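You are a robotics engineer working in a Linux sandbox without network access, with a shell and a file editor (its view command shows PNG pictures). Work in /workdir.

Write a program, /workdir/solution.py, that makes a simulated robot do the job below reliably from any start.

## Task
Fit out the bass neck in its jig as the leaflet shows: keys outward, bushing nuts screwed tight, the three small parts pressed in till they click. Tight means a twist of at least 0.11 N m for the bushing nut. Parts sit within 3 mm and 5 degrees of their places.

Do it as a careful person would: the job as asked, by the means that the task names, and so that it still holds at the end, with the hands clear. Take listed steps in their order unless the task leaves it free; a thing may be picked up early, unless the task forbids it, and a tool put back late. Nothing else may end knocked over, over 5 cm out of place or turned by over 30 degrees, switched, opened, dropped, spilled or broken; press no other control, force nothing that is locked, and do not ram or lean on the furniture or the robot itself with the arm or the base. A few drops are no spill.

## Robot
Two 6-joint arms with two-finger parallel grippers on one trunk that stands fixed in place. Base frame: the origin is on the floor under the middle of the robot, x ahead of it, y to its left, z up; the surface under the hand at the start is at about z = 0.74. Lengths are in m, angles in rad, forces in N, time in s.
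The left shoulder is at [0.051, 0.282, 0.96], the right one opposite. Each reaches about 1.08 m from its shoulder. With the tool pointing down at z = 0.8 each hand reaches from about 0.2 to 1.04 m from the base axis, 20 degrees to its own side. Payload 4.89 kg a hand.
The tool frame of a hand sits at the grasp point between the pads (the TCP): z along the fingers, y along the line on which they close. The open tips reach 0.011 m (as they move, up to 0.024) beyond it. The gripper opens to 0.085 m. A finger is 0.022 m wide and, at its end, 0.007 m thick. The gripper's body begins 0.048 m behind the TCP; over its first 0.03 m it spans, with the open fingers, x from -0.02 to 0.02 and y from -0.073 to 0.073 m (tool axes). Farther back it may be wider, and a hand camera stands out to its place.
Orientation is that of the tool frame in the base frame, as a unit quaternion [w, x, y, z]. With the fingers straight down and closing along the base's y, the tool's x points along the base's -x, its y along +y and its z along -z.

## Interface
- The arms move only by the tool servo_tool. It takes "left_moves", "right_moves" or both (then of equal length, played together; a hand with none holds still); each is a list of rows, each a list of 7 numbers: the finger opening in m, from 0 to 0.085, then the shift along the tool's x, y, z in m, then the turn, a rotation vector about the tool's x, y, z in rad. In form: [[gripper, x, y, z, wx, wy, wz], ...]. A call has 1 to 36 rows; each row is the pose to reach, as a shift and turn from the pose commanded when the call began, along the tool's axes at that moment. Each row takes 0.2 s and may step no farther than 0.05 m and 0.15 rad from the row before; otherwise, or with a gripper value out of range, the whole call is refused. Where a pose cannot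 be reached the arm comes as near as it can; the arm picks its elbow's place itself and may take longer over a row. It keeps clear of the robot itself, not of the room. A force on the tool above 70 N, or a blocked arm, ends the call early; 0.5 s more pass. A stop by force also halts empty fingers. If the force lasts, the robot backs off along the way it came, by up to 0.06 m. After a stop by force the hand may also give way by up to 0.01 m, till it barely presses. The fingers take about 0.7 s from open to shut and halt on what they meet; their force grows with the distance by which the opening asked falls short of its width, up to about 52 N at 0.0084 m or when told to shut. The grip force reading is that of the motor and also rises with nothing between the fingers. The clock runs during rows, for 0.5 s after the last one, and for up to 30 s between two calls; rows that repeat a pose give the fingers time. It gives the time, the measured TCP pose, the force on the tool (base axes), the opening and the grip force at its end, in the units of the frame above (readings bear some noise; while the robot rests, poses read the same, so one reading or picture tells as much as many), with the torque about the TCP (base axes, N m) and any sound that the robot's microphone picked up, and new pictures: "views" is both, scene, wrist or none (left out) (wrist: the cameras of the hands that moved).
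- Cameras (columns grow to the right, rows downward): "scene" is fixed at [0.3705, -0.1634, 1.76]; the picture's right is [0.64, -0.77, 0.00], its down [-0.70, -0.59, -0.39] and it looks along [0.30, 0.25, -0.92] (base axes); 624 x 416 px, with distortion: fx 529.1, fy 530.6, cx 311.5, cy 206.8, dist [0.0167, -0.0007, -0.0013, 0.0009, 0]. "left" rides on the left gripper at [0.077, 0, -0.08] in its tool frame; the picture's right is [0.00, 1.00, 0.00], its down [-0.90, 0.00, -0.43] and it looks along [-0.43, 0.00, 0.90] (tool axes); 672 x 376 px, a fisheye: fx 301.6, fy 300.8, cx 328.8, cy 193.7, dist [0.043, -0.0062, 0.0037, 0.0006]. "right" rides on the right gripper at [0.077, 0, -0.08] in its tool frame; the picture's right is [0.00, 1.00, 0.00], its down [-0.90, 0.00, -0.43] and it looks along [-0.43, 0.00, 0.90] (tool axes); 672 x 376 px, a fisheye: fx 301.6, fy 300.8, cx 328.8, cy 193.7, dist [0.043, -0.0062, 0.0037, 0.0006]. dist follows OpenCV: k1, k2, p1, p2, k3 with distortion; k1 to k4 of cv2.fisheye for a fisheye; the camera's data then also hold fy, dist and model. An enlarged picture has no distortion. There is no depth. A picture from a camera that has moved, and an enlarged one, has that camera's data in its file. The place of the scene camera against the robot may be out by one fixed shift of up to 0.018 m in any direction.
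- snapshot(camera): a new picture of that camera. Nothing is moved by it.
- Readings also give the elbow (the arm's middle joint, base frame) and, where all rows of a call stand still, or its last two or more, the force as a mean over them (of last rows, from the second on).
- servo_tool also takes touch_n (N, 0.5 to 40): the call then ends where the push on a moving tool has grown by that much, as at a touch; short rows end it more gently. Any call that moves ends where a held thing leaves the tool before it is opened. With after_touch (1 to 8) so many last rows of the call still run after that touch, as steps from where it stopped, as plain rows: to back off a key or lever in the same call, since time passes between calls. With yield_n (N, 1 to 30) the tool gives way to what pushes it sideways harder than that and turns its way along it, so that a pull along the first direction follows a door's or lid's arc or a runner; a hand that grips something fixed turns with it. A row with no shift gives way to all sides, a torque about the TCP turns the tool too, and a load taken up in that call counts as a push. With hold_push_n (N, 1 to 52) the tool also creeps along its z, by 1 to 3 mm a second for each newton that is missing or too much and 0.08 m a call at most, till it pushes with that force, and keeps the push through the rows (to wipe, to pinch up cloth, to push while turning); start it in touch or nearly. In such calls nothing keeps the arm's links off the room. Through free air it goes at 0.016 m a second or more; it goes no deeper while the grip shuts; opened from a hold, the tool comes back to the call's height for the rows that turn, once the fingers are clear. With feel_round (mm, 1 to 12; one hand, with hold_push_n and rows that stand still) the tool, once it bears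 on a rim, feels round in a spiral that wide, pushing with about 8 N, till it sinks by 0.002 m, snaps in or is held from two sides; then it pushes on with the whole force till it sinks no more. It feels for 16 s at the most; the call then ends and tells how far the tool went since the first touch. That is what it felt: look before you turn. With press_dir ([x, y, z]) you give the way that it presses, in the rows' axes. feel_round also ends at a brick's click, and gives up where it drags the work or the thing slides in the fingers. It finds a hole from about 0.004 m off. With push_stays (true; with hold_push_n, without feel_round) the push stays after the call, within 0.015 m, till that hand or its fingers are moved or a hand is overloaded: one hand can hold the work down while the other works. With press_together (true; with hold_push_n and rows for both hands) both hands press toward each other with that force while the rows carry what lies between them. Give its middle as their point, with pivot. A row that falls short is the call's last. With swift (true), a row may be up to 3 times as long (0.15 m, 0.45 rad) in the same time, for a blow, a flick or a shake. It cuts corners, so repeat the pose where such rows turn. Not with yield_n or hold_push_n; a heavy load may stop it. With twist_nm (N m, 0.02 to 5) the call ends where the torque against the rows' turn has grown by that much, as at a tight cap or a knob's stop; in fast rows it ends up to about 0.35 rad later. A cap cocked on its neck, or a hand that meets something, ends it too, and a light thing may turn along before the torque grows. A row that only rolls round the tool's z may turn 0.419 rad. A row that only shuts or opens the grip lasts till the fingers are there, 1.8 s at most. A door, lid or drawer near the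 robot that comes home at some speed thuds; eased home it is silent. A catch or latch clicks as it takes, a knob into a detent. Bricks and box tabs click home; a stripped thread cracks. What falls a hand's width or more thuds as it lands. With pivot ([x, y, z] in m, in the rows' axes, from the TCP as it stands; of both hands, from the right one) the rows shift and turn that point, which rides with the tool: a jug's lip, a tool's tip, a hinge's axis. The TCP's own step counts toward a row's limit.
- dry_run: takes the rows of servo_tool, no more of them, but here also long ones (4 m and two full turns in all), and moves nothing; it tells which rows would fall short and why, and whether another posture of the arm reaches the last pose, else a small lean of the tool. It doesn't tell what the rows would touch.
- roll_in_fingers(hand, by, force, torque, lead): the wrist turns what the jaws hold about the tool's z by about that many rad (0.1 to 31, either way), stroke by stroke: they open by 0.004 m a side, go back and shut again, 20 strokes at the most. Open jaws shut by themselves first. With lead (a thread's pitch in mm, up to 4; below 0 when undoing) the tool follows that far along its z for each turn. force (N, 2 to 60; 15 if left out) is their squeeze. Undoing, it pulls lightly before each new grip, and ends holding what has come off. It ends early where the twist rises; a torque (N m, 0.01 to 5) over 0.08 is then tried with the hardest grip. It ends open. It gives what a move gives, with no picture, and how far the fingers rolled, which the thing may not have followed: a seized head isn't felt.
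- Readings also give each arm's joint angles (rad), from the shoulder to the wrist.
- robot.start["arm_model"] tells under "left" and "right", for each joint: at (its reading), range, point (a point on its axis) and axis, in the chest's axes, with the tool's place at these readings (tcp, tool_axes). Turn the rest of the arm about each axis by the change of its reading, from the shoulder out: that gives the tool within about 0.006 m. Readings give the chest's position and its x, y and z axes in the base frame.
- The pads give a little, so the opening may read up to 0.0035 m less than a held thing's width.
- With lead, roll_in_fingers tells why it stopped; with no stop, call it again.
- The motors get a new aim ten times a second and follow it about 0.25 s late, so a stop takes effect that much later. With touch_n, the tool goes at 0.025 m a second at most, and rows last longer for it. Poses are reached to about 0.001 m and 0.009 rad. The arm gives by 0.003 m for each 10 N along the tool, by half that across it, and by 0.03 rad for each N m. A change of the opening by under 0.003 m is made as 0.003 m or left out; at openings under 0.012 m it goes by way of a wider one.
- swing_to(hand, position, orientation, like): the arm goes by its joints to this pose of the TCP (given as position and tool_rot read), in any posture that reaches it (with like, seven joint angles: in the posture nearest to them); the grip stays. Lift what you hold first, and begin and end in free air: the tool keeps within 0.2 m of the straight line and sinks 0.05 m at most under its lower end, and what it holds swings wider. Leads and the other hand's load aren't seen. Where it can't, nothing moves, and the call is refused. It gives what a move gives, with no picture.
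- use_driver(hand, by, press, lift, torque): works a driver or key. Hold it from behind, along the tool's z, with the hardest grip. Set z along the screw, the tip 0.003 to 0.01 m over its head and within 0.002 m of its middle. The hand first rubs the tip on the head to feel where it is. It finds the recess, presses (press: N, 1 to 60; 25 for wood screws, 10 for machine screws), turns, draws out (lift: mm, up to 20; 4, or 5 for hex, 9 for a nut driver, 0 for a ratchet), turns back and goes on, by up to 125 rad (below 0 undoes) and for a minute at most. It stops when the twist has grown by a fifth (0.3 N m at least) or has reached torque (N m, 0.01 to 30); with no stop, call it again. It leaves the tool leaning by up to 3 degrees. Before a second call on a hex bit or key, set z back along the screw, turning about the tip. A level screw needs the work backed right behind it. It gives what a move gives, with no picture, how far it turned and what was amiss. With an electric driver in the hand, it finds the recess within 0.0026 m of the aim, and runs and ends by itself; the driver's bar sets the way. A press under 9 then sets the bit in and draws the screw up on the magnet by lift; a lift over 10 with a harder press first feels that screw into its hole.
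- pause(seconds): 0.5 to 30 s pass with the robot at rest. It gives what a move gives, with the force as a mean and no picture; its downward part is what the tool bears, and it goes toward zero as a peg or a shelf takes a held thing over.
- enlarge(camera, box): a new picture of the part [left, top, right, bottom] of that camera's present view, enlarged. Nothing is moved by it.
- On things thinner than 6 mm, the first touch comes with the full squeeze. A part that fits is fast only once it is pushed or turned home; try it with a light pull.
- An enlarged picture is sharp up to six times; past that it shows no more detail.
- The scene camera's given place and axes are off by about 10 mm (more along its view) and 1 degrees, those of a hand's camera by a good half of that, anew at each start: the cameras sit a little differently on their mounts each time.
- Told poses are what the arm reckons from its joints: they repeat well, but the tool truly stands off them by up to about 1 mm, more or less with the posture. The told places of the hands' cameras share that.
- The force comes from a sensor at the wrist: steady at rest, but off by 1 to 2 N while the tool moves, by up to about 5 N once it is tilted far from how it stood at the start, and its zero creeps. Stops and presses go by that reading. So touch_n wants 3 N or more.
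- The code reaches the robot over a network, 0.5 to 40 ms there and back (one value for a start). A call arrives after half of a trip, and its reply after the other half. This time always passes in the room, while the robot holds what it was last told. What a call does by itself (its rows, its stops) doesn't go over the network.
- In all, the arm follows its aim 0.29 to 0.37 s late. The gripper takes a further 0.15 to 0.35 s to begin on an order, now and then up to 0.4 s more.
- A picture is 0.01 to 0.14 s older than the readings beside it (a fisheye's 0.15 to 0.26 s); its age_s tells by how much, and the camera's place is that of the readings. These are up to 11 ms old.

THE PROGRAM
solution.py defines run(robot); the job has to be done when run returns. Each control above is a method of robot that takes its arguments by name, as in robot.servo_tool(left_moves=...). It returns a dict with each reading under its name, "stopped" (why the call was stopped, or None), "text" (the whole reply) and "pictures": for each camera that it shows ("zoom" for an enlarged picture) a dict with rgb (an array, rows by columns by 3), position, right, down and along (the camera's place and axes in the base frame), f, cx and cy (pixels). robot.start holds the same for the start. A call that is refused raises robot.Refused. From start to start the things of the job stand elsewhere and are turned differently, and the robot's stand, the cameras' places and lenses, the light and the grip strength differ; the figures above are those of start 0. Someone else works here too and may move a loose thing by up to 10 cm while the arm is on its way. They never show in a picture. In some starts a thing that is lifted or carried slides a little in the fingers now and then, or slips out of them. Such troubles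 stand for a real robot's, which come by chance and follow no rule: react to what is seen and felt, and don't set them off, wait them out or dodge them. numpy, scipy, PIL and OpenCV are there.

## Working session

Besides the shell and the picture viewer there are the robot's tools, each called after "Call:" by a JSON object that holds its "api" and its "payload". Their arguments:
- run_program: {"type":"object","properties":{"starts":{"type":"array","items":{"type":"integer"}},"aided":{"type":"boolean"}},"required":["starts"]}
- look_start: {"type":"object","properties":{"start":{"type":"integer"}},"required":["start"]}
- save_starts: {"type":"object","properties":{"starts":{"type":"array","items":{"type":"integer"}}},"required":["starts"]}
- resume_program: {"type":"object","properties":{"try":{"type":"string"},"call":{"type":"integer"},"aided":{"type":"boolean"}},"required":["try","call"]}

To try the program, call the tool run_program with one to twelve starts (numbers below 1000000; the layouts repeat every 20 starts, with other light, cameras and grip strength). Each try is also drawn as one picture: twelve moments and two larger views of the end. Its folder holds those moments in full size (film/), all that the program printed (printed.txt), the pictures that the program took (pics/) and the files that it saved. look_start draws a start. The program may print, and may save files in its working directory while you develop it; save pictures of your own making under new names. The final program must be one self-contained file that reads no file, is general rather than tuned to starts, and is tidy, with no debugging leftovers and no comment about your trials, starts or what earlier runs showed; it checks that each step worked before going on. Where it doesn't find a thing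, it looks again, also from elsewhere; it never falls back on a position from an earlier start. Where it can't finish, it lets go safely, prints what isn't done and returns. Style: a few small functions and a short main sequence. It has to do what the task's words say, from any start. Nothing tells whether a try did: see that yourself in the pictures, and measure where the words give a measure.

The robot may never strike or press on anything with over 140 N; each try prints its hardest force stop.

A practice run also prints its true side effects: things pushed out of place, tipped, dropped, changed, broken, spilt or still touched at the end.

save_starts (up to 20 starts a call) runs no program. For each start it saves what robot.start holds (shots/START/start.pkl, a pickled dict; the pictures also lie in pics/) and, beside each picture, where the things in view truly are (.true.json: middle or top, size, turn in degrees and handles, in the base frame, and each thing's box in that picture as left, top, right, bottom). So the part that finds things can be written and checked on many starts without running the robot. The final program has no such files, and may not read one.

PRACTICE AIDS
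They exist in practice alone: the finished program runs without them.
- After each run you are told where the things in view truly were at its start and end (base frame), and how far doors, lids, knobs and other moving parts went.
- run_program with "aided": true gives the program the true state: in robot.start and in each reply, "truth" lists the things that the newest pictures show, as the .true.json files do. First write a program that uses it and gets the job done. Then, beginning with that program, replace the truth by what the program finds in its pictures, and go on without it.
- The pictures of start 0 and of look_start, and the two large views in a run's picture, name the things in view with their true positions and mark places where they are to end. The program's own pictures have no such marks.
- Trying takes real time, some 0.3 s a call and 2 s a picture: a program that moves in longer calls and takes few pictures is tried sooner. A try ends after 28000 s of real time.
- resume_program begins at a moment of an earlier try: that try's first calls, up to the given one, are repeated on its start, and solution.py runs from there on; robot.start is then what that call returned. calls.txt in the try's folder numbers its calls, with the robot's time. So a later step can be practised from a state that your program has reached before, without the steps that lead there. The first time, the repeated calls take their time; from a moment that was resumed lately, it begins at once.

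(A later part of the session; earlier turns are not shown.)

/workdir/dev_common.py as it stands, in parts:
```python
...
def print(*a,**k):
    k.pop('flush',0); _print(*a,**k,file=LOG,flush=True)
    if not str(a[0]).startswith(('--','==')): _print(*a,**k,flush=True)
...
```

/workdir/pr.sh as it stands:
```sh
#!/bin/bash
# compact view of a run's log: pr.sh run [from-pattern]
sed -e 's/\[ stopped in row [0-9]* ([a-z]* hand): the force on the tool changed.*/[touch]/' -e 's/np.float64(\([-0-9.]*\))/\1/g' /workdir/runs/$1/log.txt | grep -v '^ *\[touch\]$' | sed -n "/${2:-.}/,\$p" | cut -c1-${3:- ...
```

Call:
{"api": "run_program", "payload": {"starts": [3,5,11,12,14,19], "aided": true}}

```text
start 3: the program ran to its end; ended at 2443 s after 1111 calls; force stops 0; side effects: none; picture: runs/024_start3/film.png
truly, at the start (base frame, m): bass neck middle [0.692, -0.246, 0.752], turned -91.0 degrees; machine head middle [0.438, -0.227, 0.766], turned 109.0 degrees; machine head middle [0.498, -0.041, 0.766], turned 15.0 degrees; machine head middle [0.342, -0.303, 0.766], turned 36.0 degrees; machine head middle [0.448, -0.135, 0.766], turned 50.0 degrees; bushing nut middle [0.667, 0.138, 0.748], turned -4.0 degrees; bushing nut middle [0.57, 0.211, 0.76], turned -52.0 degrees; bushing nut middle [0.578, -0.103, 0.76], turned -61.0 degrees; bushing nut middle [0.413, 0.028, 0.748], turned -152.0 degrees; string nut middle [0.345, 0.099, 0.743], turned 102.0 degrees; truss rod cover middle [0.428, 0.119, 0.744], turned 54.0 degrees; string retainer middle [0.379, -0.114, 0.749], turned -111.0 degrees; parts board middle [0.622, 0.246, 0.749], turned -103.0 degrees; bass neck leaflet middle [0.88, -0.117, 0.879], turned -86.0 degrees
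truly, at the end (base frame, m): bass neck middle [0.563, -0.087, 0.785], turned -90.0 degrees; machine head middle [0.61, 0.076, 0.785], turned -91.0 degrees; machine head middle [0.61, 0.128, 0.784], turned -90.0 degrees; machine head middle [0.514, 0.077, 0.785], turned 87.0 degrees; machine head middle [0.514, 0.128, 0.784], turned 91.0 degrees; bushing nut middle [0.587, 0.076, 0.795], turned 120.0 degrees; bushing nut middle [0.587, 0.128, 0.795], turned -60.0 degrees; bushing nut middle [0.537, 0.076, 0.789], turned -76.0 degrees; bushing nut middle [0.537, 0.128, 0.795], turned -120.0 degrees; string nut middle [0.563, -0.006, 0.796], turned -89.0 degrees; truss rod cover middle [0.563, 0.022, 0.786], turned -91.0 degrees; string retainer middle [0.563, 0.051, 0.789], turned -151.0 degrees; sticker roll middle [0.405, -0.74, 0.814], turned -90.0 degrees; clothes brush middle [0.315, -0.725, 0.818], turned -82.0 degrees; folded orange t-shirt middle [0.357, -0.727, 0.792], turned -90.0 degrees; folded orange t-shirt middle [0.37, -0.728, 0.771], turned -89.0 degrees
Trouble: the machine head has slipped out
Trouble: the machine head has slipped out
Trouble: the bass neck has slipped out
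Trouble: the bushing nut has slipped out
RESULT left: [] real 2883 s

start 5: the program ran to its end; ended at 4279 s after 1386 calls; force stops 0; side effects: none; picture: runs/024_start5/film.png
truly, at the start (base frame, m): bass neck middle [0.684, -0.231, 0.752], turned -94.0 degrees; machine head middle [0.382, -0.097, 0.766], turned -55.0 degrees; machine head middle [0.348, -0.331, 0.766], turned 10.0 degrees; machine head middle [0.362, -0.191, 0.766], turned 147.0 degrees; machine head middle [0.478, -0.421, 0.766], turned 103.0 degrees; bushing nut middle [0.401, 0.245, 0.748], turned 8.0 degrees; bushing nut middle [0.57, -0.014, 0.76], turned 109.0 degrees; bushing nut middle [0.395, 0.305, 0.748], turned 28.0 degrees; bushing nut middle [0.563, -0.068, 0.76], turned 129.0 degrees; string nut middle [0.752, 0.243, 0.743], turned 106.0 degrees; truss rod cover middle [0.718, 0.142, 0.744], turned -106.0 degrees; string retainer middle [0.403, 0.069, 0.749], turned 49.0 degrees; parts board middle [0.526, 0.254, 0.749], turned -86.0 degrees; bass neck leaflet middle [0.857, -0.052, 0.879], turned -89.0 degrees; bass body middle [0.586, 0.527, 0.767], turned -90.0 degrees
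truly, at the end (base frame, m): bass neck middle [0.684, -0.231, 0.752], turned -94.0 degrees; machine head middle [0.61, 0.127, 0.785], turned -91.0 degrees; machine head middle [0.38, -0.373, 0.754], turned -89.0 degrees; machine head middle [0.514, 0.128, 0.785], turned 90.0 degrees; machine head middle [0.478, -0.421, 0.766], turned 103.0 degrees; bushing nut middle [0.401, 0.245, 0.748], turned 8.0 degrees; bushing nut middle [0.57, -0.014, 0.76], turned 109.0 degrees; bushing nut middle [0.395, 0.305, 0.748], turned 28.0 degrees; bushing nut middle [0.563, -0.068, 0.76], turned 129.0 degrees; string nut middle [0.752, 0.243, 0.743], turned 106.0 degrees; truss rod cover middle [0.718, 0.142, 0.744], turned -106.0 degrees; string retainer middle [0.403, 0.069, 0.749], turned 49.0 degrees; sticker roll middle [0.405, -0.74, 0.814], turned -90.0 degrees; clothes brush middle [0.315, -0.725, 0.818], turned -82.0 degrees; folded orange t-shirt middle [0.357, -0.727, 0.792], turned -90.0 degrees; folded orange t-shirt middle [0.37, -0.728, 0.771], turned -89.0 degrees
Trouble: the machine head has slipped out
Trouble: the machine head does not come to stand
Trouble: the machine head does not come to stand
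Trouble: the machine head does not come to stand
Trouble: the machine head does not come to stand
Trouble: the machine head does not come to stand
Trouble: the right hand has not got to where it should: None
Trouble: the left hand has not got to where it should: None
Trouble: the left hand has not got to where it should: None
Trouble: the left hand has not got to where it should: None
RESULT left: [2, 3, 4, 5, 6, 7, 8, 9, 10, 11] real 8824 s

start 11: the program ran to its end; ended at 2406 s after 1127 calls; force stops 0; side effects: none; picture: runs/024_start11/film.png
truly, at the start (base frame, m): bass neck middle [0.702, -0.353, 0.752], turned -86.0 degrees; machine head middle [0.336, -0.145, 0.766], turned 65.0 degrees; machine head middle [0.41, -0.13, 0.766], turned 3.0 degrees; machine head middle [0.456, -0.246, 0.766], turned 104.0 degrees; machine head middle [0.407, -0.451, 0.766], turned -67.0 degrees; bushing nut middle [0.447, 0.217, 0.748], turned 74.0 degrees; bushing nut middle [0.49, 0.078, 0.748], turned 39.0 degrees; bushing nut middle [0.689, 0.106, 0.748], turned 12.0 degrees; bushing nut middle [0.61, 0.183, 0.76], turned 157.0 degrees; string nut middle [0.352, -0.05, 0.743], turned -33.0 degrees; truss rod cover middle [0.332, 0.103, 0.744], turned -70.0 degrees; string retainer middle [0.4, -0.044, 0.749], turned -14.0 degrees; parts board middle [0.565, 0.156, 0.749], turned -90.0 degrees; bass body middle [0.586, 0.427, 0.767], turned -90.0 degrees
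truly, at the end (base frame, m): bass neck middle [0.562, -0.188, 0.785], turned -90.0 degrees; machine head middle [0.514, 0.028, 0.784], turned 90.0 degrees; machine head middle [0.61, 0.028, 0.784], turned -90.0 degrees; machine head middle [0.61, -0.024, 0.784], turned -90.0 degrees; machine head middle [0.514, -0.023, 0.785], turned 87.0 degrees; bushing nut middle [0.537, -0.024, 0.789], turned 102.0 degrees; bushing nut middle [0.587, -0.024, 0.795], turned 120.0 degrees; bushing nut middle [0.587, 0.028, 0.795], turned -61.0 degrees; bushing nut middle [0.537, 0.028, 0.795], turned 121.0 degrees; string nut middle [0.562, -0.106, 0.796], turned -90.0 degrees; truss rod cover middle [0.562, -0.078, 0.786], turned -90.0 degrees; string retainer middle [0.562, -0.05, 0.789], turned 136.0 degrees; sticker roll middle [0.405, -0.84, 0.814], turned -90.0 degrees; clothes brush middle [0.315, -0.825, 0.818], turned -82.0 degrees; scrap tray middle [0.52, 0.705, 0.752], turned -90.0 degrees; folded orange t-shirt middle [0.357, -0.827, 0.792], turned -90.0 degrees
Trouble: the machine head has slipped out
Trouble: the bass neck has slipped out
Trouble: the left hand has not got to where it should: None
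Trouble: the string retainer has slipped out
RESULT left: [] real 2694 s

start 12: the program ran to its end; ended at 2167 s after 1023 calls; force stops 0; side effects: none; picture: runs/024_start12/film.png
truly, at the start (base frame, m): bass neck middle [0.8, -0.173, 0.752], turned -85.0 degrees; machine head middle [0.397, 0.278, 0.766], turned 99.0 degrees; machine head middle [0.421, -0.175, 0.766], turned -144.0 degrees; machine head middle [0.593, -0.088, 0.766], turned -16.0 degrees; machine head middle [0.515, 0.016, 0.766], turned -27.0 degrees; bushing nut middle [0.599, 0.231, 0.748], turned -16.0 degrees; bushing nut middle [0.494, 0.209, 0.748], turned -48.0 degrees; bushing nut middle [0.661, -0.071, 0.76], turned -174.0 degrees; bushing nut middle [0.808, 0.127, 0.748], turned -6.0 degrees; string nut middle [0.409, 0.328, 0.743], turned 80.0 degrees; truss rod cover middle [0.87, 0.162, 0.744], turned -61.0 degrees; string retainer middle [0.861, 0.294, 0.749], turned -107.0 degrees; parts board middle [0.632, 0.313, 0.749], turned -95.0 degrees; bass body middle [0.686, 0.577, 0.767], turned -90.0 degrees
truly, at the end (base frame, m): bass neck middle [0.662, -0.039, 0.785], turned -90.0 degrees; machine head middle [0.614, 0.178, 0.784], turned 90.0 degrees; machine head middle [0.614, 0.127, 0.785], turned 87.0 degrees; machine head middle [0.71, 0.126, 0.784], turned -90.0 degrees; machine head middle [0.71, 0.178, 0.784], turned -91.0 degrees; bushing nut middle [0.637, 0.126, 0.789], turned 92.0 degrees; bushing nut middle [0.637, 0.178, 0.795], turned -30.0 degrees; bushing nut middle [0.687, 0.126, 0.795], turned -149.0 degrees; bushing nut middle [0.687, 0.178, 0.795], turned 30.0 degrees; string nut middle [0.662, 0.043, 0.796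], turned -90.0 degrees; truss rod cover middle [0.662, 0.071, 0.786], turned -89.0 degrees; string retainer middle [0.662, 0.099, 0.789], turned -136.0 degrees; clothes brush middle [0.415, -0.675, 0.818], turned -82.0 degrees; sticker roll middle [0.505, -0.69, 0.814], turned -90.0 degrees; folded orange t-shirt middle [0.457, -0.677, 0.792], turned -90.0 degrees; folded orange t-shirt middle [0.461, -0.675, 0.75], turned -91.0 degrees
Trouble: the neck does not lie in its place
Trouble: the bushing nut has not come down tight
Trouble: the bushing nut has not come down tight
Trouble: the bushing nut has not come down tight
Trouble: the bushing nut has not come down tight
RESULT left: [] real 2459 s

start 14: the program ran to its end; ended at 4585 s after 2143 calls; force stops 0; side effects: none; picture: runs/024_start14/film.png
truly, at the start (base frame, m): bass neck middle [0.79, -0.339, 0.752], turned -97.0 degrees; machine head middle [0.399, 0.04, 0.766], turned 52.0 degrees; machine head middle [0.571, -0.372, 0.766], turned 123.0 degrees; machine head middle [0.439, -0.405, 0.766], turned 55.0 degrees; machine head middle [0.594, -0.51, 0.766], turned 118.0 degrees; bushing nut middle [0.771, 0.031, 0.748], turned 18.0 degrees; bushing nut middle [0.521, 0.108, 0.75], turned 134.0 degrees; bushing nut middle [0.656, -0.177, 0.76], turned 23.0 degrees; bushing nut middle [0.506, -0.082, 0.748], turned -144.0 degrees; string nut middle [0.697, 0.183, 0.755], turned 105.0 degrees; truss rod cover middle [0.869, 0.029, 0.744], turned 135.0 degrees; string retainer middle [0.45, -0.123, 0.749], turned -156.0 degrees; parts board middle [0.634, 0.137, 0.749], turned -91.0 degrees; bass body middle [0.686, 0.428, 0.767], turned -90.0 degrees
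truly, at the end (base frame, m): bass neck middle [0.576, -0.232, 0.764], turned -129.0 degrees; machine head middle [0.71, 0.028, 0.785], turned -90.0 degrees; machine head middle [0.614, 0.028, 0.785], turned 90.0 degrees; machine head middle [0.709, -0.023, 0.785], turned -90.0 degrees; machine head middle [0.614, -0.024, 0.785], turned 90.0 degrees; bushing nut middle [0.771, 0.031, 0.748], turned 18.0 degrees; bushing nut middle [0.521, 0.108, 0.75], turned 134.0 degrees; bushing nut middle [0.524, -0.197, 0.748], turned 30.0 degrees; bushing nut middle [0.506, -0.082, 0.748], turned -144.0 degrees; string nut middle [0.697, 0.183, 0.755], turned 105.0 degrees; truss rod cover middle [0.869, 0.029, 0.744], turned 135.0 degrees; string retainer middle [0.45, -0.123, 0.749], turned -156.0 degrees; clothes brush middle [0.415, -0.825, 0.818], turned -82.0 degrees; folded orange t-shirt middle [0.457, -0.827, 0.792], turned -90.0 degrees; sticker roll middle [0.505, -0.84, 0.814], turned -90.0 degrees; folded orange t-shirt middle [0.47, -0.828, 0.771], turned -89.0 degrees
Trouble: the machine head is not where it was
Trouble: the bass neck has slipped out
Trouble: the neck is not found
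Trouble: the neck is not found
Trouble: the neck is not found
Trouble: the neck is not found
Trouble: the neck is not found
Trouble: the neck is not found
Trouble: the neck is not found
Trouble: the neck is not found
Trouble: the neck is not found
RESULT left: [4, 5, 6, 7, 8, 9, 10, 11] real 9255 s

start 19: the program ran to its end; ended at 3114 s after 1430 calls; force stops 0; side effects: none; picture: runs/024_start19/film.png
truly, at the start (base frame, m): bass neck middle [0.693, -0.236, 0.752], turned -91.0 degrees; machine head middle [0.422, -0.105, 0.766], turned -173.0 degrees; machine head middle [0.392, -0.011, 0.766], turned 177.0 degrees; machine head middle [0.392, -0.254, 0.766], turned 57.0 degrees; machine head middle [0.483, -0.341, 0.766], turned 79.0 degrees; bushing nut middle [0.397, 0.165, 0.748], turned -89.0 degrees; bushing nut middle [0.691, 0.214, 0.748], turned 100.0 degrees; bushing nut middle [0.612, 0.005, 0.75], turned 134.0 degrees; bushing nut middle [0.739, 0.073, 0.748], turned -141.0 degrees; string nut middle [0.636, 0.301, 0.754], turned 4.0 degrees; truss rod cover middle [0.546, -0.018, 0.756], turned -87.0 degrees; string retainer middle [0.324, 0.141, 0.749], turned 38.0 degrees; parts board middle [0.544, 0.248, 0.749], turned -86.0 degrees; bass neck leaflet middle [0.887, -0.124, 0.879], turned -92.0 degrees; bass body leaflet middle [0.874, 0.52, 0.879], turned -90.0 degrees; bass body middle [0.586, 0.527, 0.767], turned -90.0 degrees
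truly, at the end (base frame, m): bass neck middle [0.563, -0.088, 0.785], turned -90.0 degrees; machine head middle [0.514, 0.128, 0.784], turned 90.0 degrees; machine head middle [0.61, 0.128, 0.784], turned -90.0 degrees; machine head middle [0.61, 0.076, 0.784], turned -90.0 degrees; machine head middle [0.514, 0.077, 0.785], turned 88.0 degrees; bushing nut middle [0.537, 0.128, 0.795], turned -119.0 degrees; bushing nut middle [0.587, 0.128, 0.795], turned 60.0 degrees; bushing nut middle [0.537, 0.076, 0.789], turned -83.0 degrees; bushing nut middle [0.587, 0.076, 0.795], turned -180.0 degrees; string nut middle [0.562, -0.006, 0.796], turned 90.0 degrees; truss rod cover middle [0.562, 0.022, 0.786], turned -91.0 degrees; string retainer middle [0.562, 0.05, 0.789], turned 60.0 degrees; sticker roll middle [0.405, -0.74, 0.814], turned -90.0 degrees; clothes brush middle [0.315, -0.725, 0.818], turned -82.0 degrees; folded orange t-shirt middle [0.357, -0.727, 0.792], turned -90.0 degrees; folded orange t-shirt middle [0.37, -0.728, 0.771], turned -89.0 degrees
Trouble: the right hand has not got to where it should: None
Trouble: the right hand has not got to where it should: None
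Trouble: the right hand has not got to where it should: None
Trouble: the bushing nut has not come down tight
Trouble: the bushing nut has not come down tight
Trouble: the fingers land on something at the string nut
Trouble: the fingers land on something at the string nut
Trouble: the string nut is out of the fingers' reach
Trouble: the string nut does not go in
RESULT left: [] real 3848 s
```

```bash
cd /workdir; ./pr.sh 024_start5 "step 1" 220 | head -150
```

```text
-- step 1 machine head
    examine 1.10 ('machine head', '[ 374.7 -172.3  739.6] yaw 146.9 tilt 0.3') [82, 83]
    merit -0.09 of 20
    pick right machine head 84 e 0.63 [ 0.3  0.1 -0. ] yaw 57
      down False [ 0.3 -0.1 -0.6]
      grip 9.4 of 9.5 39.3 [ 0.3  0.1 -0.2] [ 0.3 -0.1 -0.6]
    sight 85 [0.61 0.62 0.57 0.57] [ 0.   0.2 -0. ] [-4.3  4.8  4.3]    base [ 0.2 -0.2  0. ] 0.85
    rim [ 0.4  0.1 -0.1] [0.4 0.3 0.8]
    sight 86 [0.63 0.63 0.57 0.56] [ 0.6  0.  -0. ] [ 0.  -2.4  1.2]    base [ 0.1 -0.4  0. ] 0.78
    in [ 0.  -0.3 -0. ] [-1.2 -2.   8.6]
    inspect 87 [-0.3 -0.2 -0.2] yaw 0.0 tilt 0.4 0.66
== state 2 at call 262, real 1624 s, cpu 793 s, sim None
    
-- step 2 machine head
    examine 1.19 ('machine head', '[ 352.5 -354.1  739.8] yaw 9.7 tilt 0.1') [88, 89]
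    merit -0.14 of 20
    pick right machine head 90 e 0.58 [ 0.3  0.  -0. ] yaw 70
      down False [ 0.  -0.1  0.6]
      grip 9.4 of 9.5 39.1 [-0.1 -0.1 -0.4] [ 0.  -0.1  0.6]
      [ stopped in row 5 (right hand): the held thing left the tool; the commanded pose is now the measured one | heard  ]
Trouble: the machine head has slipped out
== state 3 at call 282, real 1656 s, cpu 794 s, sim 701.7
    
-- step 2 machine head
    survey 4 [91]
    spot 0.76 machine head [ 500.8 -416.   740.7] yaw 103.7 tilt 0.9
    spot 0.86 machine head [ 378.9 -354.6  755.4] yaw 27.7 tilt 101.8
    examine 0.98 ('machine head', '[ 378.9 -355.   755.4] yaw 27.8 tilt 102.4') [95, 96]
    examine 0.99 ('machine head', '[ 378.9 -355.   755.5] yaw 27.7 tilt 102.4') [97, 98]
    merit -0.04 of 48
    pick right machine head 99 e 0.60 [ 0.  -0.1 -0. ] yaw 26
      down False [-0.1  0.   0.6]
      grip 25.7 of 72.3 38.8 [ 0.4  0.1 -0.1] [-0.1 -0.2  0.7]
    merit 2.59 of 88
    set down [ 383.  -316.   755.8] yaw -148.0 tilt 102.4 [0.4 0.5 3.7] yaw -150 pitch 0
    examine 0.00 None [101, 102]
    survey 4 [103]
    spot 0.76 machine head [ 500.8 -416.4  740.4] yaw 103.4 tilt 0.8
    spot 0.82 machine head [ 392.6 -336.9  754.6] yaw -146.6 tilt 101.2
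    examine 0.93 ('machine head', '[ 392.2 -336.8  755.9] yaw -147.4 tilt 103.2') [107, 108]
    examine 0.90 ('machine head', '[ 392.8 -337.1  754.2] yaw -147.8 tilt 100.7') [109, 110]
    merit -0.02 of 57
    pick right machine head 111 e 0.55 [-0.1  0.1 -0. ] yaw 32
      down False [0.2 0.2 0.3]
      grip 19.5 of 71.9 38.5 [0.  0.1 4.5] [0.5 0.2 1. ]
    merit 2.84 of 88
    set down [ 398.  -326.   755.2] yaw -179.5 tilt 100.7 [-0.3 -0.1  0.6] yaw 0 pitch 0
    examine 0.78 ('machine head', '[ 404.1 -349.   755.2] yaw -179.3 tilt 103.1') [113, 114]
    merit -0.02 of 48
    pick right machine head 115 e 0.50 [ 0.   0.1 -0. ] yaw -1
      down False [-0.4 -0.2  0.2]
      grip 19.5 of 72.2 39.4 [-0.4  0.9  2.8] [-0.4 -0.1  1. ]
    merit 2.84 of 88
    set down [ 397.8 -326.   756.2] yaw -178.5 tilt 103.1 [-0.2 -0.2 -0.6] yaw -0 pitch 0
    examine 0.68 ('machine head', '[ 404.7 -349.2  753.7] yaw 175.9 tilt 100.4') [117, 118]
    survey 4 [119]
    spot 0.75 machine head [ 500.1 -417.5  738. ] yaw 101.6 tilt 3.7
    spot 0.83 machine head [ 403.6 -348.4  756. ] yaw -179.2 tilt 103.8
    spot 0.83 machine head [ 403.6 -348.4  756. ] yaw -179.2 tilt 103.8
    examine 0.93 ('machine head', '[ 404.4 -348.3  755.6] yaw -177.9 tilt 103.6') [123, 124]
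    examine 0.99 ('machine head', '[ 404.3 -348.8  755.7] yaw -178.7 tilt 102.9') [125, 126]
    merit -0.02 of 48
    pick right machine head 127 e 0.50 [-0.2  0.  -0. ] yaw -0
      down False [-0.4  0.5  0.2]
      grip 12.5 of 72.2 38.8 [ 0.4 -0.2 -0.1] [-0.5  0.6  0.3]
    merit 2.84 of 88
    set down [ 397.9 -326.   756. ] yaw -178.3 tilt 102.9 [-0.3 -0.2 -0.5] yaw 0 pitch 0
    examine 0.75 ('machine head', '[ 399.6 -347.8  754.5] yaw -177.7 tilt 102.6') [129, 130]
Trouble: the machine head does not come to stand
== state 4 at call 427, real 2423 s, cpu 1140 s, sim 1174.5
    
-- step 2 machine head
    survey 4 [131]
    spot 0.77 machine head [ 501.1 -416.3  740.2] yaw 103.4 tilt 0.5
    spot 0.82 machine head [ 398.4 -347.2  756. ] yaw -175.7 tilt 102.1
    spot 0.82 machine head [ 398.4 -347.2  756. ] yaw -175.7 tilt 102.1
    spot 0.55 machine head [ 189.7 -493.9  757.1] yaw 87.0 tilt 103.4
    examine 1.02 ('machine head', '[ 399.6 -347.3  755.6] yaw -175.4 tilt 103.2') [135, 136]
    examine 1.03 ('machine head', '[ 399.7 -347.3  755.7] yaw -175.3 tilt 103.1') [137, 138]
    merit -0.01 of 48
    pick right machine head 139 e 0.49 [-0.4  0.  -0. ] yaw 4
      down False [-0.1  0.4  0.3]
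      grip 19.5 of 72.0 38.6 [-0.3  0.6  2.5] [-0.2  0.2  1. ]
    merit 2.84 of 88
    set down [ 397.8 -326.   756.2] yaw -179.0 tilt 103.1 [0.1 0.4 0.2] yaw 0 pitch 0
    examine 0.74 ('machine head', '[ 404.5 -348.7  755.3] yaw -178.2 tilt 102.9') [141, 142]
    survey 4 [143]
    spot 0.79 machine head [ 500.9 -416.1  740.7] yaw 103.5 tilt 0.1
    spot 0.80 machine head [ 403.3 -347.7  756.7] yaw -179.1 tilt 103.7
    spot 0.82 machine head [ 404.7 -348.3  755.5] yaw 178.3 tilt 101.5
    examine 0.98 ('machine head', '[ 404.5 -348.3  755.3] yaw -179.2 tilt 103.1') [147, 148]
    examine 0.93 ('machine head', '[ 404.7 -348.3  755.2] yaw 179.7 tilt 102.9') [149, 150]
    merit -0.00 of 48
    pick right machine head 151 e 0.49 [-0.  -0.2 -0. ] yaw -1
      down False [-0.4 -0.3  0. ]
      grip 19.5 of 71.9 38.6 [0.9 0.1 3.2] [ 0.  -0.3  1.7]
    merit 2.84 of 88
    set down [ 397.8 -326.   756. ] yaw -179.5 tilt 102.9 [ 0.   0.1 -0.9] yaw -0 pitch 0
    examine 0.71 ('machine head', '[ 404.6 -349.   755. ] yaw 179.2 tilt 102.9') [153, 154]
    survey 4 [155]
    spot 0.80 machine head [ 500.9 -416.   740.8] yaw 103.5 tilt 0.4
    spot 0.81 machine head [ 404.7 -348.8  755.2] yaw 178.7 tilt 101.7
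    spot 0.81 machine head [ 403.1 -348.9  757.5] yaw 177.4 tilt 105.6
    spot 0.58 machine head [ 189.6 -498.9  754.7] yaw 85.9 tilt 102.6
    examine 0.97 ('machine head', '[ 404.7 -348.7  755.2] yaw -179.0 tilt 102.8') [159, 160]
    examine 1.00 ('machine head', '[ 404.5 -348.7  755.4] yaw -179.0 tilt 102.8') [161, 162]
    merit -0.02 of 48
    pick right machine head 163 e 0.49 [-0.1  0.  -0. ] yaw -0
      down False [-0.3 -0.3  0.1]
      grip 9.4 of 72.1 39.1 [ 0.5 -0.8  1.6] [-0.1 -0.3  1. ]
    merit 2.84 of 88
    set down [ 397.9 -326.   755.9] yaw -178.6 tilt 102.8 [-0.5 -0.2 -0.6] yaw -0 pitch 0
    examine 0.82 ('machine head', '[ 402.7 -348.9  755.9] yaw -178.6 tilt 103.1') [165, 166]
    merit -0.02 of 48
    pick right machine head 167 e 0.49 [-0.1  0.1 -0. ] yaw -0
      down False [ 0.6 -0.2 -0.2]
      grip 19.5 of 72.2 39.2 [ 0.7 -1.3  1.5] [ 0.6 -0.2  0.5]
    merit 2.84 of 88
    set down [ 397.9 -326.   756.2] yaw -178.2 tilt 103.1 [ 0.6 -0.1  0.5] yaw -0 pitch 0
    examine 0.78 ('machine head', '[ 405.4 -348.5  755.7] yaw -179.1 tilt 103.0') [169, 170]
Trouble: the machine head does not come to stand
== state 5 at call 562, real 3238 s, cpu 1593 s, sim 1611.3
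    
-- step 2 machine head
    survey 4 [171]
    spot 0.78 machine head [ 500.7 -416.2  740.5] yaw 103.3 tilt 0.3
    spot 0.81 machine head [ 404.1 -348.4  755.7] yaw -179.4 tilt 101.9
    spot 0.81 machine head [ 404.1 -348.4  755.7] yaw -179.4 tilt 101.9
    spot 0.60 machine head [ 187.7 -494.4  758.2] yaw 93.0 tilt 105.1
    examine 0.99 ('machine head', '[ 405.2 -348.6  755.5] yaw -178.6 tilt 102.8') [175, 176]
    examine 0.97 ('machine head', '[ 405.4 -348.5  755.5] yaw -179.6 tilt 103.5') [177, 178]
    merit -0.01 of 48
    pick right machine head 179 e 0.50 [-0.2 -0.2 -0. ] yaw -1
      down False [ 0.4 -0.2  0.2]
      grip 19.1 of 72.1 38.3 [0.7 0.1 3.3] [ 0.6 -0.3  1.8]
    merit 2.84 of 88
    set down [ 397.8 -326.   756.5] yaw -178.8 tilt 103.5 [ 0.3  0.5 -2. ] yaw 0 pitch 0
    examine 0.78 ('machine head', '[ 405.1 -348.3  754.8] yaw -177.7 tilt 103.0') [181, 182]
    merit -0.04 of 48
    pick right machine head 183 e 0.51 [-0.1  0.1 -0. ] yaw -0
      down False [ 0.  -0.1  0. ]
      grip 19.1 of 72.3 38.8 [ 0.9 -1.9  4.1] [ 0.5 -0.8  1.5]
    merit 2.84 of 88
    set down [ 397.9 -326.   756.1] yaw -177.6 tilt 103.0 [ 0.6 -0.6 -1.2] yaw 0 pitch 0
    examine 0.00 None [185, 186]
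    survey 4 [187]
    spot 0.75 machine head [ 501.  -416.3  740.3] yaw 103.3 tilt 0.4
    spot 0.82 machine head [ 404.9 -348.6  756.2] yaw -178.3 tilt 104.4
    spot 0.82 machine head [ 404.9 -348.6  756.2] yaw -178.3 tilt 104.4
    spot 0.59 machine head [ 143.2 -521.9  740. ] yaw -84.3 tilt 0.3
```

```bash
cd /workdir && cat runs/024_start5/printed.txt | head; head -5 runs/024_start5/calls.txt; for s in 3 5 11 12 14 19; do echo == $s; grep -n -B6 "slipped out" runs/024_start$s/log.txt | cut -c1-220; done
```

```text
Trouble: the machine head has slipped out
Trouble: the machine head does not come to stand
Trouble: the machine head does not come to stand
Trouble: the machine head does not come to stand
Trouble: the machine head does not come to stand
Trouble: the machine head does not come to stand
Trouble: the right hand has not got to where it should: None
Trouble: the left hand has not got to where it should: None
Trouble: the left hand has not got to where it should: None
Trouble: the left hand has not got to where it should: None
1 4.7 s servo_tool
2 5.6 s servo_tool
3 10.3 s servo_tool
4 10.3 s enlarge
5 15.6 s servo_tool
== 3
42-    examine 1.12 ('machine head', '[ 464.8 -149.2  740. ] yaw 50.3 tilt 0.2') [82, 83]
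43-    merit -0.07 of 20
44-    pick right machine head 84 e 0.65 [-0.1  0.  -0. ] yaw 20
45-      down False [0.7 0.3 0.4]
46-      grip 9.3 of 9.5 25.4 [-1.   1.1  0.5] [0.7 0.3 0.3]
47-      [ stopped in row 6 (right hand): the held thing left the tool; the commanded pose is now the measured one | heard  ]
48:Trouble: the machine head has slipped out
--
68-    examine 1.14 ('machine head', '[ 458.7 -219.   740.1] yaw 109.0 tilt 0.1') [97, 98]
69-    merit -0.13 of 20
70-    pick right machine head 99 e 0.61 [ 0.1 -0.1 -0. ] yaw -71
71-      down False [ 0.6 -0.1  0.2]
72-      grip 9.3 of 9.5 26.2 [-0.9  0.9  0.4] [ 0.6 -0.1  0.1]
73-      [ stopped in row 19 (right hand): the held thing left the tool; the commanded pose is now the measured one | heard  ]
74:Trouble: the machine head has slipped out
--
118-    neck 0.83 [693.3 -56.2 740.4] yaw -90.7 tilt 0.4 [124, 125, 126]
119-    merit -0.33 of 10
120-    pick right bass neck 127 e 0.79 [-0.1  0.   0. ] yaw 89
121-      down False [ 0.1 -0.2  0.8]
122-      grip 47.7 of 47.4 26.1 [-0.5  0.3  0.3] [ 0.1 -0.2  0.7]
123-      [ stopped in row 14 (right hand): the held thing left the tool; the commanded pose is now the measured one | heard  ]
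124:Trouble: the bass neck has slipped out
--
167-    examine 1.15 ('bushing nut', '[665.8 138.9 741.1] yaw 175.6 tilt 1.4') [183, 184]
168-    merit -0.24 of 46
169-    pick left bushing nut 185 e 0.84 [ 0.1  0.1 -0. ] yaw 11
170-      down False [0.  0.5 0.6]
171-      grip 16.0 of 17.9 25.3 [-0.3  0.8  0.3] [0.1 0.5 0.6]
172-      [ stopped in row 4 (left hand): the held thing left the tool; the commanded pose is now the measured one | heard  ]
173:Trouble: the bushing nut has slipped out
== 5
56-    examine 1.19 ('machine head', '[ 352.5 -354.1  739.8] yaw 9.7 tilt 0.1') [88, 89]
57-    merit -0.14 of 20
58-    pick right machine head 90 e 0.58 [ 0.3  0.  -0. ] yaw 70
59-      down False [ 0.  -0.1  0.6]
60-      grip 9.4 of 9.5 39.1 [-0.1 -0.1 -0.4] [ 0.  -0.1  0.6]
61-      [ stopped in row 5 (right hand): the held thing left the tool; the commanded pose is now the measured one | heard  ]
62:Trouble: the machine head has slipped out
== 11
80-    examine 1.18 ('machine head', '[ 386.4 -459.8  740.1] yaw -66.5 tilt 0.1') [98, 99]
81-    merit -0.05 of 10
82-    pick right machine head 100 e 0.65 [ 0.3 -0.3 -0. ] yaw -67
83-      down False [-0.8  0.1 -0.4]
84-      grip 9.2 of 9.5 27.7 [0.2 0.6 0.6] [-0.9  0.1 -0.4]
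85-      [ stopped in row 17 (right hand): the held thing left the tool; the commanded pose is now the measured one | heard  ]
86:Trouble: the machine head has slipped out
--
110-    neck 0.85 [ 690.6 -163.2  740.6] yaw -86.3 tilt 0.6 [115, 116, 117]
111-    merit -0.34 of 10
112-    pick right bass neck 118 e 0.86 [ 0.2 -0.1  0. ] yaw -86
113-      down False [ 0.7 -0.1  0.4]
114-      grip 47.6 of 47.4 28.2 [0.2 0.4 0.7] [ 0.5 -0.1  0.3]
115-      [ stopped in row 14 (right hand): the held thing left the tool; the commanded pose is now the measured one | heard  ]
116:Trouble: the bass neck has slipped out
--
264-    examine 1.36 ('string retainer', '[401.3 -44.6 739.6] yaw -178.9 tilt 0.9') [240, 241]
265-    merit -0.01 of 242
266-    pick right string retainer 242 e 0.82 [-0.   0.6  0. ] yaw 31
267-      down False [-0.1 -0.4 -0. ]
268-      grip 15.6 of 15.9 27.6 [1.3 0.8 1.4] [-0.1 -0.4 -0. ]
269-      [ stopped in row 5 (right hand): the held thing left the tool; the commanded pose is now the measured one | heard  ]
270:Trouble: the string retainer has slipped out
== 12
== 14
104-    neck 0.87 [ 813.1 -148.5  740.5] yaw -97.2 tilt 0.6 [116, 117, 118]
105-    merit -0.32 of 10
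106-    pick right bass neck 119 e 0.73 [-0.1  0.   0. ] yaw 83
107-      down False [ 0.2 -0.1 -0.1]
108-      grip 47.5 of 47.4 33.6 [0.  0.3 0.4] [ 0.1 -0.  -0.1]
109-      [ stopped in row 14 (right hand): the held thing left the tool; the commanded pose is now the measured one | heard  ]
110:Trouble: the bass neck has slipped out
== 19
```

```bash
cd /workdir && ./pr.sh 024_start14 "step 4" 200 | head -70; ls runs/024_start14 | grep -v '^v[0-9]' | head -50; ls runs/024_start14/film
```

```text
-- step 4 bass neck
    head 0.62 [-0.2  0.4 -0.3] yaw -0.6 tilt 0.7 [110, 111]
    head 0.65 [-0.1 -0.2 -0.3] yaw -0.4 tilt 0.8 [110, 111]
    head 0.62 [ 0.3  0.3 -0. ] yaw -0.5 tilt 0.2 [110, 111]
    head 0.66 [ 0.2 -0.3 -0.4] yaw 0.2 tilt 0.3 [110, 111]
    examine 1.18 ('bushing nut', '[ 656.  -175.6  752.6] yaw -157.5 tilt 2.2') [112, 113]
    merit -0.01 of 528
    pick right bushing nut 114 e 0.79 [-0.3  0.2 -0. ] yaw -7
      down False [-0.  -0.5  0.1]
      grip 16.1 of 16.0 34.1 [-0.2  0.4  0.5] [-0.  -0.5 -0. ]
    merit 2.25 of 88
    set down [ 521.2 -195.8  740. ] yaw -150.0 tilt 0.0 [ 1.7 -0.1  0.5] yaw -0 pitch 0
    neck 0.87 [ 813.1 -148.5  740.5] yaw -97.2 tilt 0.6 [116, 117, 118]
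    merit -0.32 of 10
    pick right bass neck 119 e 0.73 [-0.1  0.   0. ] yaw 83
      down False [ 0.2 -0.1 -0.1]
      grip 47.5 of 47.4 33.6 [0.  0.3 0.4] [ 0.1 -0.  -0.1]
      [ stopped in row 14 (right hand): the held thing left the tool; the commanded pose is now the measured one | heard  ]
Trouble: the bass neck has slipped out
== state 6 at call 427, real 1178 s, cpu 158 s, sim 981.5
    
-- step 4 bass neck
    survey 28 [120]
    big bass neck 0.18 [ 659.9 -272.5  740. ] yaw -87.9 tilt 0.0
      aslant 0.015 0 0.23 [ 660.8 -286.9  738.6] yaw -91.3 tilt 6.9
      aslant 0.015 3.141592653589793 0.20 [ 662.6 -627.1  704.3] yaw 91.3 tilt 17.5
      aslant 0.04 0 0.22 [ 663.6 -282.2  732.1] yaw -92.6 tilt 14.8
      aslant 0.04 3.141592653589793 0.24 [ 634.  -626.4  787.8] yaw 88.5 tilt 7.6
    spot 1.36 string retainer [ 449.1 -119.8  740.7] yaw -178.9 tilt 3.5
    examine 1.44 ('string retainer', '[ 449.3 -120.9  740.1] yaw 174.1 tilt 0.8') [148, 149]
    spot 1.05 bushing nut [505.5 -80.1 740.8] yaw -144.1 tilt 1.9
    examine 1.09 ('bushing nut', '[505.3 -80.  740.6] yaw -144.0 tilt 0.6') [150, 151]
    spot 0.86 bushing nut [523.8 103.9 753. ] yaw 127.8 tilt 110.7
    examine 0.82 ('bushing nut', '[524.6 105.3 752.9] yaw 136.4 tilt 109.1') [152, 153]
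    spot 1.08 bushing nut [ 523.  -195.4  741.1] yaw 30.6 tilt 1.4
    examine 1.16 ('bushing nut', '[ 522.9 -195.5  741.1] yaw 29.8 tilt 0.6') [154, 155]
    spot 1.22 truss rod cover [867.1  32.  740.5] yaw 133.1 tilt 2.8
    examine 1.39 ('truss rod cover', '[867.7  32.  740.5] yaw 134.7 tilt 0.5') [156, 157]
    spot 1.06 bushing nut [770.   33.  740.4] yaw 18.5 tilt 0.4
    examine 1.16 ('bushing nut', '[770.3  33.  739.8] yaw -161.7 tilt 0.2') [158, 159]
    spot 0.80 string nut [ 415.1 -418.1  751. ] yaw 168.6 tilt 177.1
    spot 1.13 string nut [692.4 189.8 755.2] yaw -52.9 tilt 88.3
    examine 1.30 ('string nut', '[692.4 189.7 755.1] yaw -52.6 tilt 90.9') [160, 161]
    survey 28 [162]
    big bass neck 0.23 [666.2 -26.6 740. ] yaw 86.0 tilt 0.0
      aslant 0.015 0 0.25 [672.8 -44.4 737.6] yaw 88.8 tilt 3.9
      aslant 0.015 3.141592653589793 0.25 [697.5 347.9 744.3] yaw -89.7 tilt 12.5
      aslant 0.04 0 0.19 [ 651.5 -271.7  750. ] yaw -89.3 tilt 3.8
      aslant 0.04 3.141592653589793 0.20 [ 644.3 -628.4  775.3] yaw 89.1 tilt 8.3
    survey 28 [190]
    big bass neck 0.20 [986.7 335.5 740. ] yaw 178.1 tilt 0.0
      aslant 0.015 0 0.22 [ 645.7 -259.7  758. ] yaw -90.9 tilt 7.0
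      aslant 0.015 3.141592653589793 0.19 [ 684.  -678.1  727.5] yaw 91.0 tilt 8.2
      aslant 0.04 0 0.22 [ 646.1 -260.2  757.4] yaw -91.3 tilt 7.4
      aslant 0.04 3.141592653589793 0.18 [ 636.6 -641.3  748.2] yaw 90.0 tilt 10.4
Trouble: the neck is not found
== state 7 at call 661, real 2325 s, cpu 760 s, sim 1506.9
    
-- step 4 bass neck
    survey 28 [218]
    big bass neck 0.18 [ 659.9 -272.7  740. ] yaw -88.0 tilt 0.0
      aslant 0.015 0 0.22 [ 659.9 -286.6  740.5] yaw -90.8 tilt 6.3
      aslant 0.015 3.141592653589793 0.19 [ 651.2 -629.8  716.5] yaw 89.7 tilt 10.3
      aslant 0.04 0 0.22 [ 664.  -283.4  731.5] yaw -93.1 tilt 16.0
      aslant 0.04 3.141592653589793 0.25 [ 634.1 -626.4  787.5] yaw 88.5 tilt 7.3
    survey 28 [246]
    big bass neck 0.23 [666.2 -22.6 740. ] yaw 86.0 tilt 0.0
      aslant 0.015 0 0.25 [673.5 -43.6 736.3] yaw 88.8 tilt 4.4
      aslant 0.015 3.141592653589793 0.25 [697.7 348.  744. ] yaw -89.7 tilt 12.6
      aslant 0.04 0 0.20 [ 651.9 -272.   749.6] yaw -89.5 tilt 3.6
calls.txt
d077_pick.jpg
d078_sight.jpg
d079_sight.jpg
d080_inspect.jpg
d083_pick.jpg
d084_sight.jpg
d085_sight.jpg
d086_inspect.jpg
d089_pick.jpg
d090_sight.jpg
d091_sight.jpg
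d092_inspect.jpg
d095_pick.jpg
d106_pick.jpg
d107_sight.jpg
d108_sight.jpg
d109_inspect.jpg
d114_pick.jpg
d115_down.jpg
d119_pick.jpg
film
film.png
log.txt
pics
printed.txt
solution.py
state00.pkl
state01.pkl
state02.pkl
state03.pkl
state04.pkl
state05.pkl
state06.pkl
state07.pkl
state08.pkl
state09.pkl
state10.pkl
state11.pkl
state12.pkl
state13.pkl
state14.pkl
state15.pkl
views.pkl
00_0s.png
01_87s.png
02_193s.png
03_353s.png
04_720s.png
05_1110s.png
06_1536s.png
07_2149s.png
08_2957s.png
09_3475s.png
10_4084s.png
11_4585s.png
```

```bash
cd /workdir && ./pr.sh 024_start3 "step 4" 200 | head -70;  ./pr.sh 024_start11 "step 4" 200 | head -70
```

```text
-- step 4 bass neck
    head 0.55 [ 0.1  0.2 -0.3] yaw 0.3 tilt 0.7 [118, 119]
    head 0.59 [ 0.1  0.4 -0.2] yaw 0.2 tilt 0.9 [118, 119]
    head 0.56 [-0.2  0.   0.3] yaw -1.1 tilt 0.3 [118, 119]
    head 0.64 [0.1 0.2 0.3] yaw 1.1 tilt 0.2 [118, 119]
    examine 1.24 ('bushing nut', '[ 577.2 -102.1  752.1] yaw 178.3 tilt 0.3') [120, 121]
    merit -0.00 of 528
    pick right bushing nut 122 e 0.75 [-0.1  0.2  0. ] yaw 28
      down False [ 0.1  0.1 -0.4]
      grip 16.0 of 16.0 26.0 [-1.4  1.   3.5] [ 0.1 -0.1  0.7]
    merit 2.20 of 88
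    set down [ 421.2 -197.3  740. ] yaw 150.0 tilt 0.0 [-0.5  0.5  0. ] yaw -0 pitch 0
    neck 0.83 [693.3 -56.2 740.4] yaw -90.7 tilt 0.4 [124, 125, 126]
    merit -0.33 of 10
    pick right bass neck 127 e 0.79 [-0.1  0.   0. ] yaw 89
      down False [ 0.1 -0.2  0.8]
      grip 47.7 of 47.4 26.1 [-0.5  0.3  0.3] [ 0.1 -0.2  0.7]
      [ stopped in row 14 (right hand): the held thing left the tool; the commanded pose is now the measured one | heard  ]
Trouble: the bass neck has slipped out
== state 7 at call 481, real 1237 s, cpu 156 s, sim 1045.9
    
-- step 4 bass neck
    survey 28 [128]
    big bass neck 0.25 [654.6 -17.  740. ] yaw -107.8 tilt 0.0
      aslant 0.015 0 0.87 [651.  -18.4 747.4] yaw -108.3 tilt 5.8
    spot 1.21 bushing nut [ 420.3 -197.   740.5] yaw 28.8 tilt 0.7
    examine 1.15 ('bushing nut', '[ 420.3 -196.9  740.4] yaw 29.3 tilt 0.5') [156, 157]
    spot 1.00 bushing nut [412.3  28.5 740.4] yaw -152.8 tilt 0.9
    examine 1.17 ('bushing nut', '[412.5  29.  740.8] yaw -151.4 tilt 1.2') [158, 159]
    spot 1.23 string retainer [ 378.  -114.   740.4] yaw 176.6 tilt 1.9
    examine 1.39 ('string retainer', '[ 377.8 -113.4  739.7] yaw 2.7 tilt 0.9') [160, 161]
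    spot 0.67 string nut [ 554.1 -100.6  754.9] yaw 1.0 tilt 91.5
    spot 0.96 string nut [342.9 105.2 743. ] yaw -73.5 tilt 89.5
    examine 1.20 ('string nut', '[342.9 105.3 743.3] yaw -73.5 tilt 90.2') [162, 163]
    spot 1.08 bushing nut [570.2 211.8 752.2] yaw -171.5 tilt 1.4
    examine 1.20 ('bushing nut', '[569.9 211.8 752.3] yaw 8.1 tilt 0.7') [164, 165]
    spot 1.16 bushing nut [666.2 138.4 740.1] yaw -4.4 tilt 0.5
    examine 1.16 ('bushing nut', '[666.1 138.4 740.6] yaw -4.1 tilt 0.9') [166, 167]
    spot 1.11 truss rod cover [426.9 119.9 739.9] yaw 54.4 tilt 4.7
    examine 1.31 ('truss rod cover', '[427.3 120.5 740.3] yaw 54.0 tilt 0.6') [168, 169]
    head 0.54 [-0.   0.2  0. ] yaw 0.2 tilt 0.5 [170, 171]
    head 0.58 [0.  0.3 0.1] yaw 0.1 tilt 0.8 [170, 171]
    head 0.56 [-0.3  0.2  0.5] yaw -1.0 tilt 0.3 [170, 171]
    head 0.62 [0.3 0.  0.7] yaw 1.1 tilt 0.2 [170, 171]
    neck 0.84 [651.  -18.5 747.3] yaw -108.3 tilt 6.0 [172, 173, 174]
    merit -0.88 of 8
    pick right bass neck 175 e 0.87 [-0.1 -0.2 -0. ] yaw 72
      down False [-0.6  0.3  0.5]
      grip 46.1 of 47.4 25.9 [-0.6  0.4  0.3] [-0.   0.1  0.8]
    sight 176 [0.81 0.81 0.8  0.7 ] [-0.3 -0.1 -1.7] [ 5.4 -9.7  0.9]    base [ 0. -0.  0.] 0.00
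      load [-0.5  0.9 -3.5] [-0.01 -0.07 -0.04]
    sight 177 [0.79 0.79 0.73 0.78] [-0.1 -0.3  0.2] [2.5 0.6 2.5]    base [-0.  0. -0.] 0.60
    neck in [0.6 0.2 0.5] [-0.8  0.8 -2.5] [-0.01 -0.14 -0.06]
    neck 0.79 [561.4 102.9 772.5] yaw -89.9 tilt 0.7 [178, 179, 180]
    head 0.56 [-0.7  0.   0.3] yaw -0.9 tilt 0.6 [181, 182]
    head 0.60 [-0.2  0.2  0.4] yaw 0.0 tilt 0.3 [181, 182]
    head 0.56 [0.1 0.1 0.3] yaw -0.6 tilt 0.4 [181, 182]
    head 0.64 [-0.3  0.1  0.1] yaw 0.5 tilt 0.3 [181, 182]
== state 8 at call 649, real 1714 s, cpu 270 s, sim None
    
-- step 5 bushing nut
    examine 1.15 ('bushing nut', '[665.8 138.9 741.1] yaw 175.6 tilt 1.4') [183, 184]
    merit -0.24 of 46
    pick left bushing nut 185 e 0.84 [ 0.1  0.1 -0. ] yaw 11
      down False [0.  0.5 0.6]
      grip 16.0 of 17.9 25.3 [-0.3  0.8  0.3] [0.1 0.5 0.6]
      [ stopped in row 4 (left hand): the held thing left the tool; the commanded pose is now the measured one | heard  ]
Trouble: the bushing nut has slipped out
== state 9 at call 669, real 1753 s, cpu 275 s, sim 1465.8
    
-- step 4 bass neck
    head 0.60 [-0.   0.3 -0.5] yaw 0.6 tilt 0.4 [113, 114]
    head 0.64 [ 0.3 -0.  -0.5] yaw 1.0 tilt 0.4 [113, 114]
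    head 0.63 [0.7 0.5 0.1] yaw 0.2 tilt 0.4 [113, 114]
    head 0.64 [-0.2 -0.2 -0.1] yaw 0.9 tilt 0.3 [113, 114]
    neck 0.85 [ 690.6 -163.2  740.6] yaw -86.3 tilt 0.6 [115, 116, 117]
    merit -0.34 of 10
    pick right bass neck 118 e 0.86 [ 0.2 -0.1  0. ] yaw -86
      down False [ 0.7 -0.1  0.4]
      grip 47.6 of 47.4 28.2 [0.2 0.4 0.7] [ 0.5 -0.1  0.3]
      [ stopped in row 14 (right hand): the held thing left the tool; the commanded pose is now the measured one | heard  ]
Trouble: the bass neck has slipped out
== state 6 at call 450, real 1103 s, cpu 119 s, sim 942.8
    
-- step 4 bass neck
Trouble: the left hand has not got to where it should: None
== state 7 at call 495, real 1168 s, cpu 120 s, sim 1014.7
    
-- step 4 bass neck
    survey 28 [138]
    big bass neck 0.81 [ 659.4 -126.8  740. ] yaw -95.2 tilt 0.0
    spot 1.03 bushing nut [448.8 216.6 740.6] yaw 14.0 tilt 2.1
    examine 1.16 ('bushing nut', '[448.8 216.7 740.3] yaw -166.4 tilt 1.3') [166, 167]
    spot 1.18 bushing nut [612.3 183.2 752.8] yaw -142.5 tilt 2.5
    examine 1.14 ('bushing nut', '[612.1 183.2 752.5] yaw 37.3 tilt 1.0') [168, 169]
    spot 1.03 bushing nut [690.9 105.2 740.2] yaw 11.3 tilt 1.9
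    examine 1.11 ('bushing nut', '[690.5 105.9 739.9] yaw -167.7 tilt 0.3') [170, 171]
    spot 1.27 string retainer [401.1 -44.4 740.7] yaw -0.5 tilt 1.0
    examine 1.28 ('string retainer', '[401.7 -44.4 740.1] yaw 175.2 tilt 0.7') [172, 173]
    spot 0.73 string nut [ 555.6 -201.3  755.6] yaw 2.5 tilt 91.6
    spot 1.10 bushing nut [491.3  77.9 740.1] yaw -140.9 tilt 1.1
    examine 1.11 ('bushing nut', '[491.   77.7 740.6] yaw 38.8 tilt 0.5') [174, 175]
    spot 0.97 string nut [357.8 -53.9 743.7] yaw 145.2 tilt 91.9
    examine 1.29 ('string nut', '[357.8 -53.5 743.1] yaw 144.8 tilt 93.0') [176, 177]
    spot 1.24 truss rod cover [333.3 102.1 740. ] yaw -70.9 tilt 4.3
    examine 1.31 ('truss rod cover', '[333.8 102.6 740.5] yaw -70.0 tilt 0.6') [178, 179]
    head 0.59 [ 0.   0.5 -0.6] yaw 0.5 tilt 0.2 [180, 181]
    head 0.63 [-0.1 -0.3 -0. ] yaw 0.4 tilt 0.3 [180, 181]
    head 0.64 [0.5 0.7 0.1] yaw 0.2 tilt 0.4 [180, 181]
    head 0.64 [-0.2 -0.5  0.1] yaw 0.8 tilt 0.2 [180, 181]
    neck 0.85 [ 658.9 -126.8  740.5] yaw -95.3 tilt 0.6 [182, 183, 184]
    merit -1.19 of 4
    pick right bass neck 185 e 0.76 [ 0.1  0.1 -0. ] yaw 85
      down False [0.  0.1 0.2]
      grip 46.7 of 47.4 28.3 [0.8 0.  0.5] [0.1 0.  0.2]
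    sight 186 [0.83 0.83 0.69 0.57] [-0.3  0.4 -0.5] [ 5.2  0.4 -3.4]    base [ 0.   0.2 -0. ] 0.73
      load [ 0.4 -0.4 -2.8] [0.02 0.06 0.01]
    sight 187 [0.83 0.83 0.67 0.53] [-0.2 -0.  -0.4] [ 4.6 -0.9  0.3]    base [0.  1.1 0. ] 0.74
    neck in [0.  0.1 0.6] [ 1.  -0.3 -1.5] [0.01 0.09 0.02]
    neck 0.81 [563.2   2.6 772.8] yaw -90.1 tilt 1.0 [188, 189, 190]
    head 0.63 [-0.8  0.2  0.5] yaw 0.0 tilt 0.6 [191, 192]
    head 0.65 [ 0.3 -0.3  0.7] yaw 1.0 tilt 0.2 [191, 192]
    head 0.66 [-0.   0.4  0.6] yaw 0.1 tilt 0.6 [191, 192]
    head 0.67 [ 0.2 -0.4  0.5] yaw 0.8 tilt 0.2 [191, 192]
== state 8 at call 652, real 1556 s, cpu 187 s, sim None
    
-- step 5 bushing nut
    examine 1.07 ('bushing nut', '[491.3  78.1 740.3] yaw -140.0 tilt 1.3') [193, 194]
    merit -0.28 of 76
    pick left bushing nut 195 e 0.84 [ 0.  -0.2 -0. ] yaw -95
      down False [ 0.5 -0.1  0.7]
      grip 16.1 of 17.9 28.0 [-1.1 -1.   1.1] [ 0.5 -0.1  0.7]
    merit 2.08 of 89
    set down [ 423.4 -148.3  740. ] yaw -105.0 tilt 0.0 [-1.1 -1.2  0.5] yaw -61 pitch 0
    examine 1.12 ('bushing nut', '[690.5 105.8 740.2] yaw 11.8 tilt 0.6') [197, 198]
    merit -0.18 of 110
    pick left bushing nut 199 e 0.78 [-0.1 -0.2 -0. ] yaw 42
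      down False [0.3 0.1 0.3]
      grip 16.1 of 16.0 27.9 [-0.7 -1.   0.8] [0.3 0.1 0.2]
    sight 200 [0.73 0.73 0.73 0.72] [-0.6  0.4  0. ] [ 2.4 -5.8  1.6]    base [ 0.8 -0.2  0. ] 0.61
```

```bash
cd /workdir && python3 -c "
import cv2
a=cv2.imread('runs/024_start14/film/11_4585s.png'); print(a.shape)
b=cv2.imread('runs/024_start14/film.png'); print(b.shape)
cv2.imwrite('tmp/a.png',cv2.resize(b,None,fx=.6,fy=.6,interpolation=cv2.INTER_AREA))"; sed -n 420,430p runs/024_start14/calls.txt
```

```text
(400, 640, 3)
(1000, 1280, 3)
420 969.1 s servo_tool
421 971.0 s servo_tool
422 972.5 s servo_tool
423 976.0 s servo_tool
424 976.9 s servo_tool
425 978.4 s servo_tool
426 980.5 s servo_tool
427 981.5 s servo_tool
428 986.2 s servo_tool
429 987.4 s servo_tool
430 987.4 s enlarge
```

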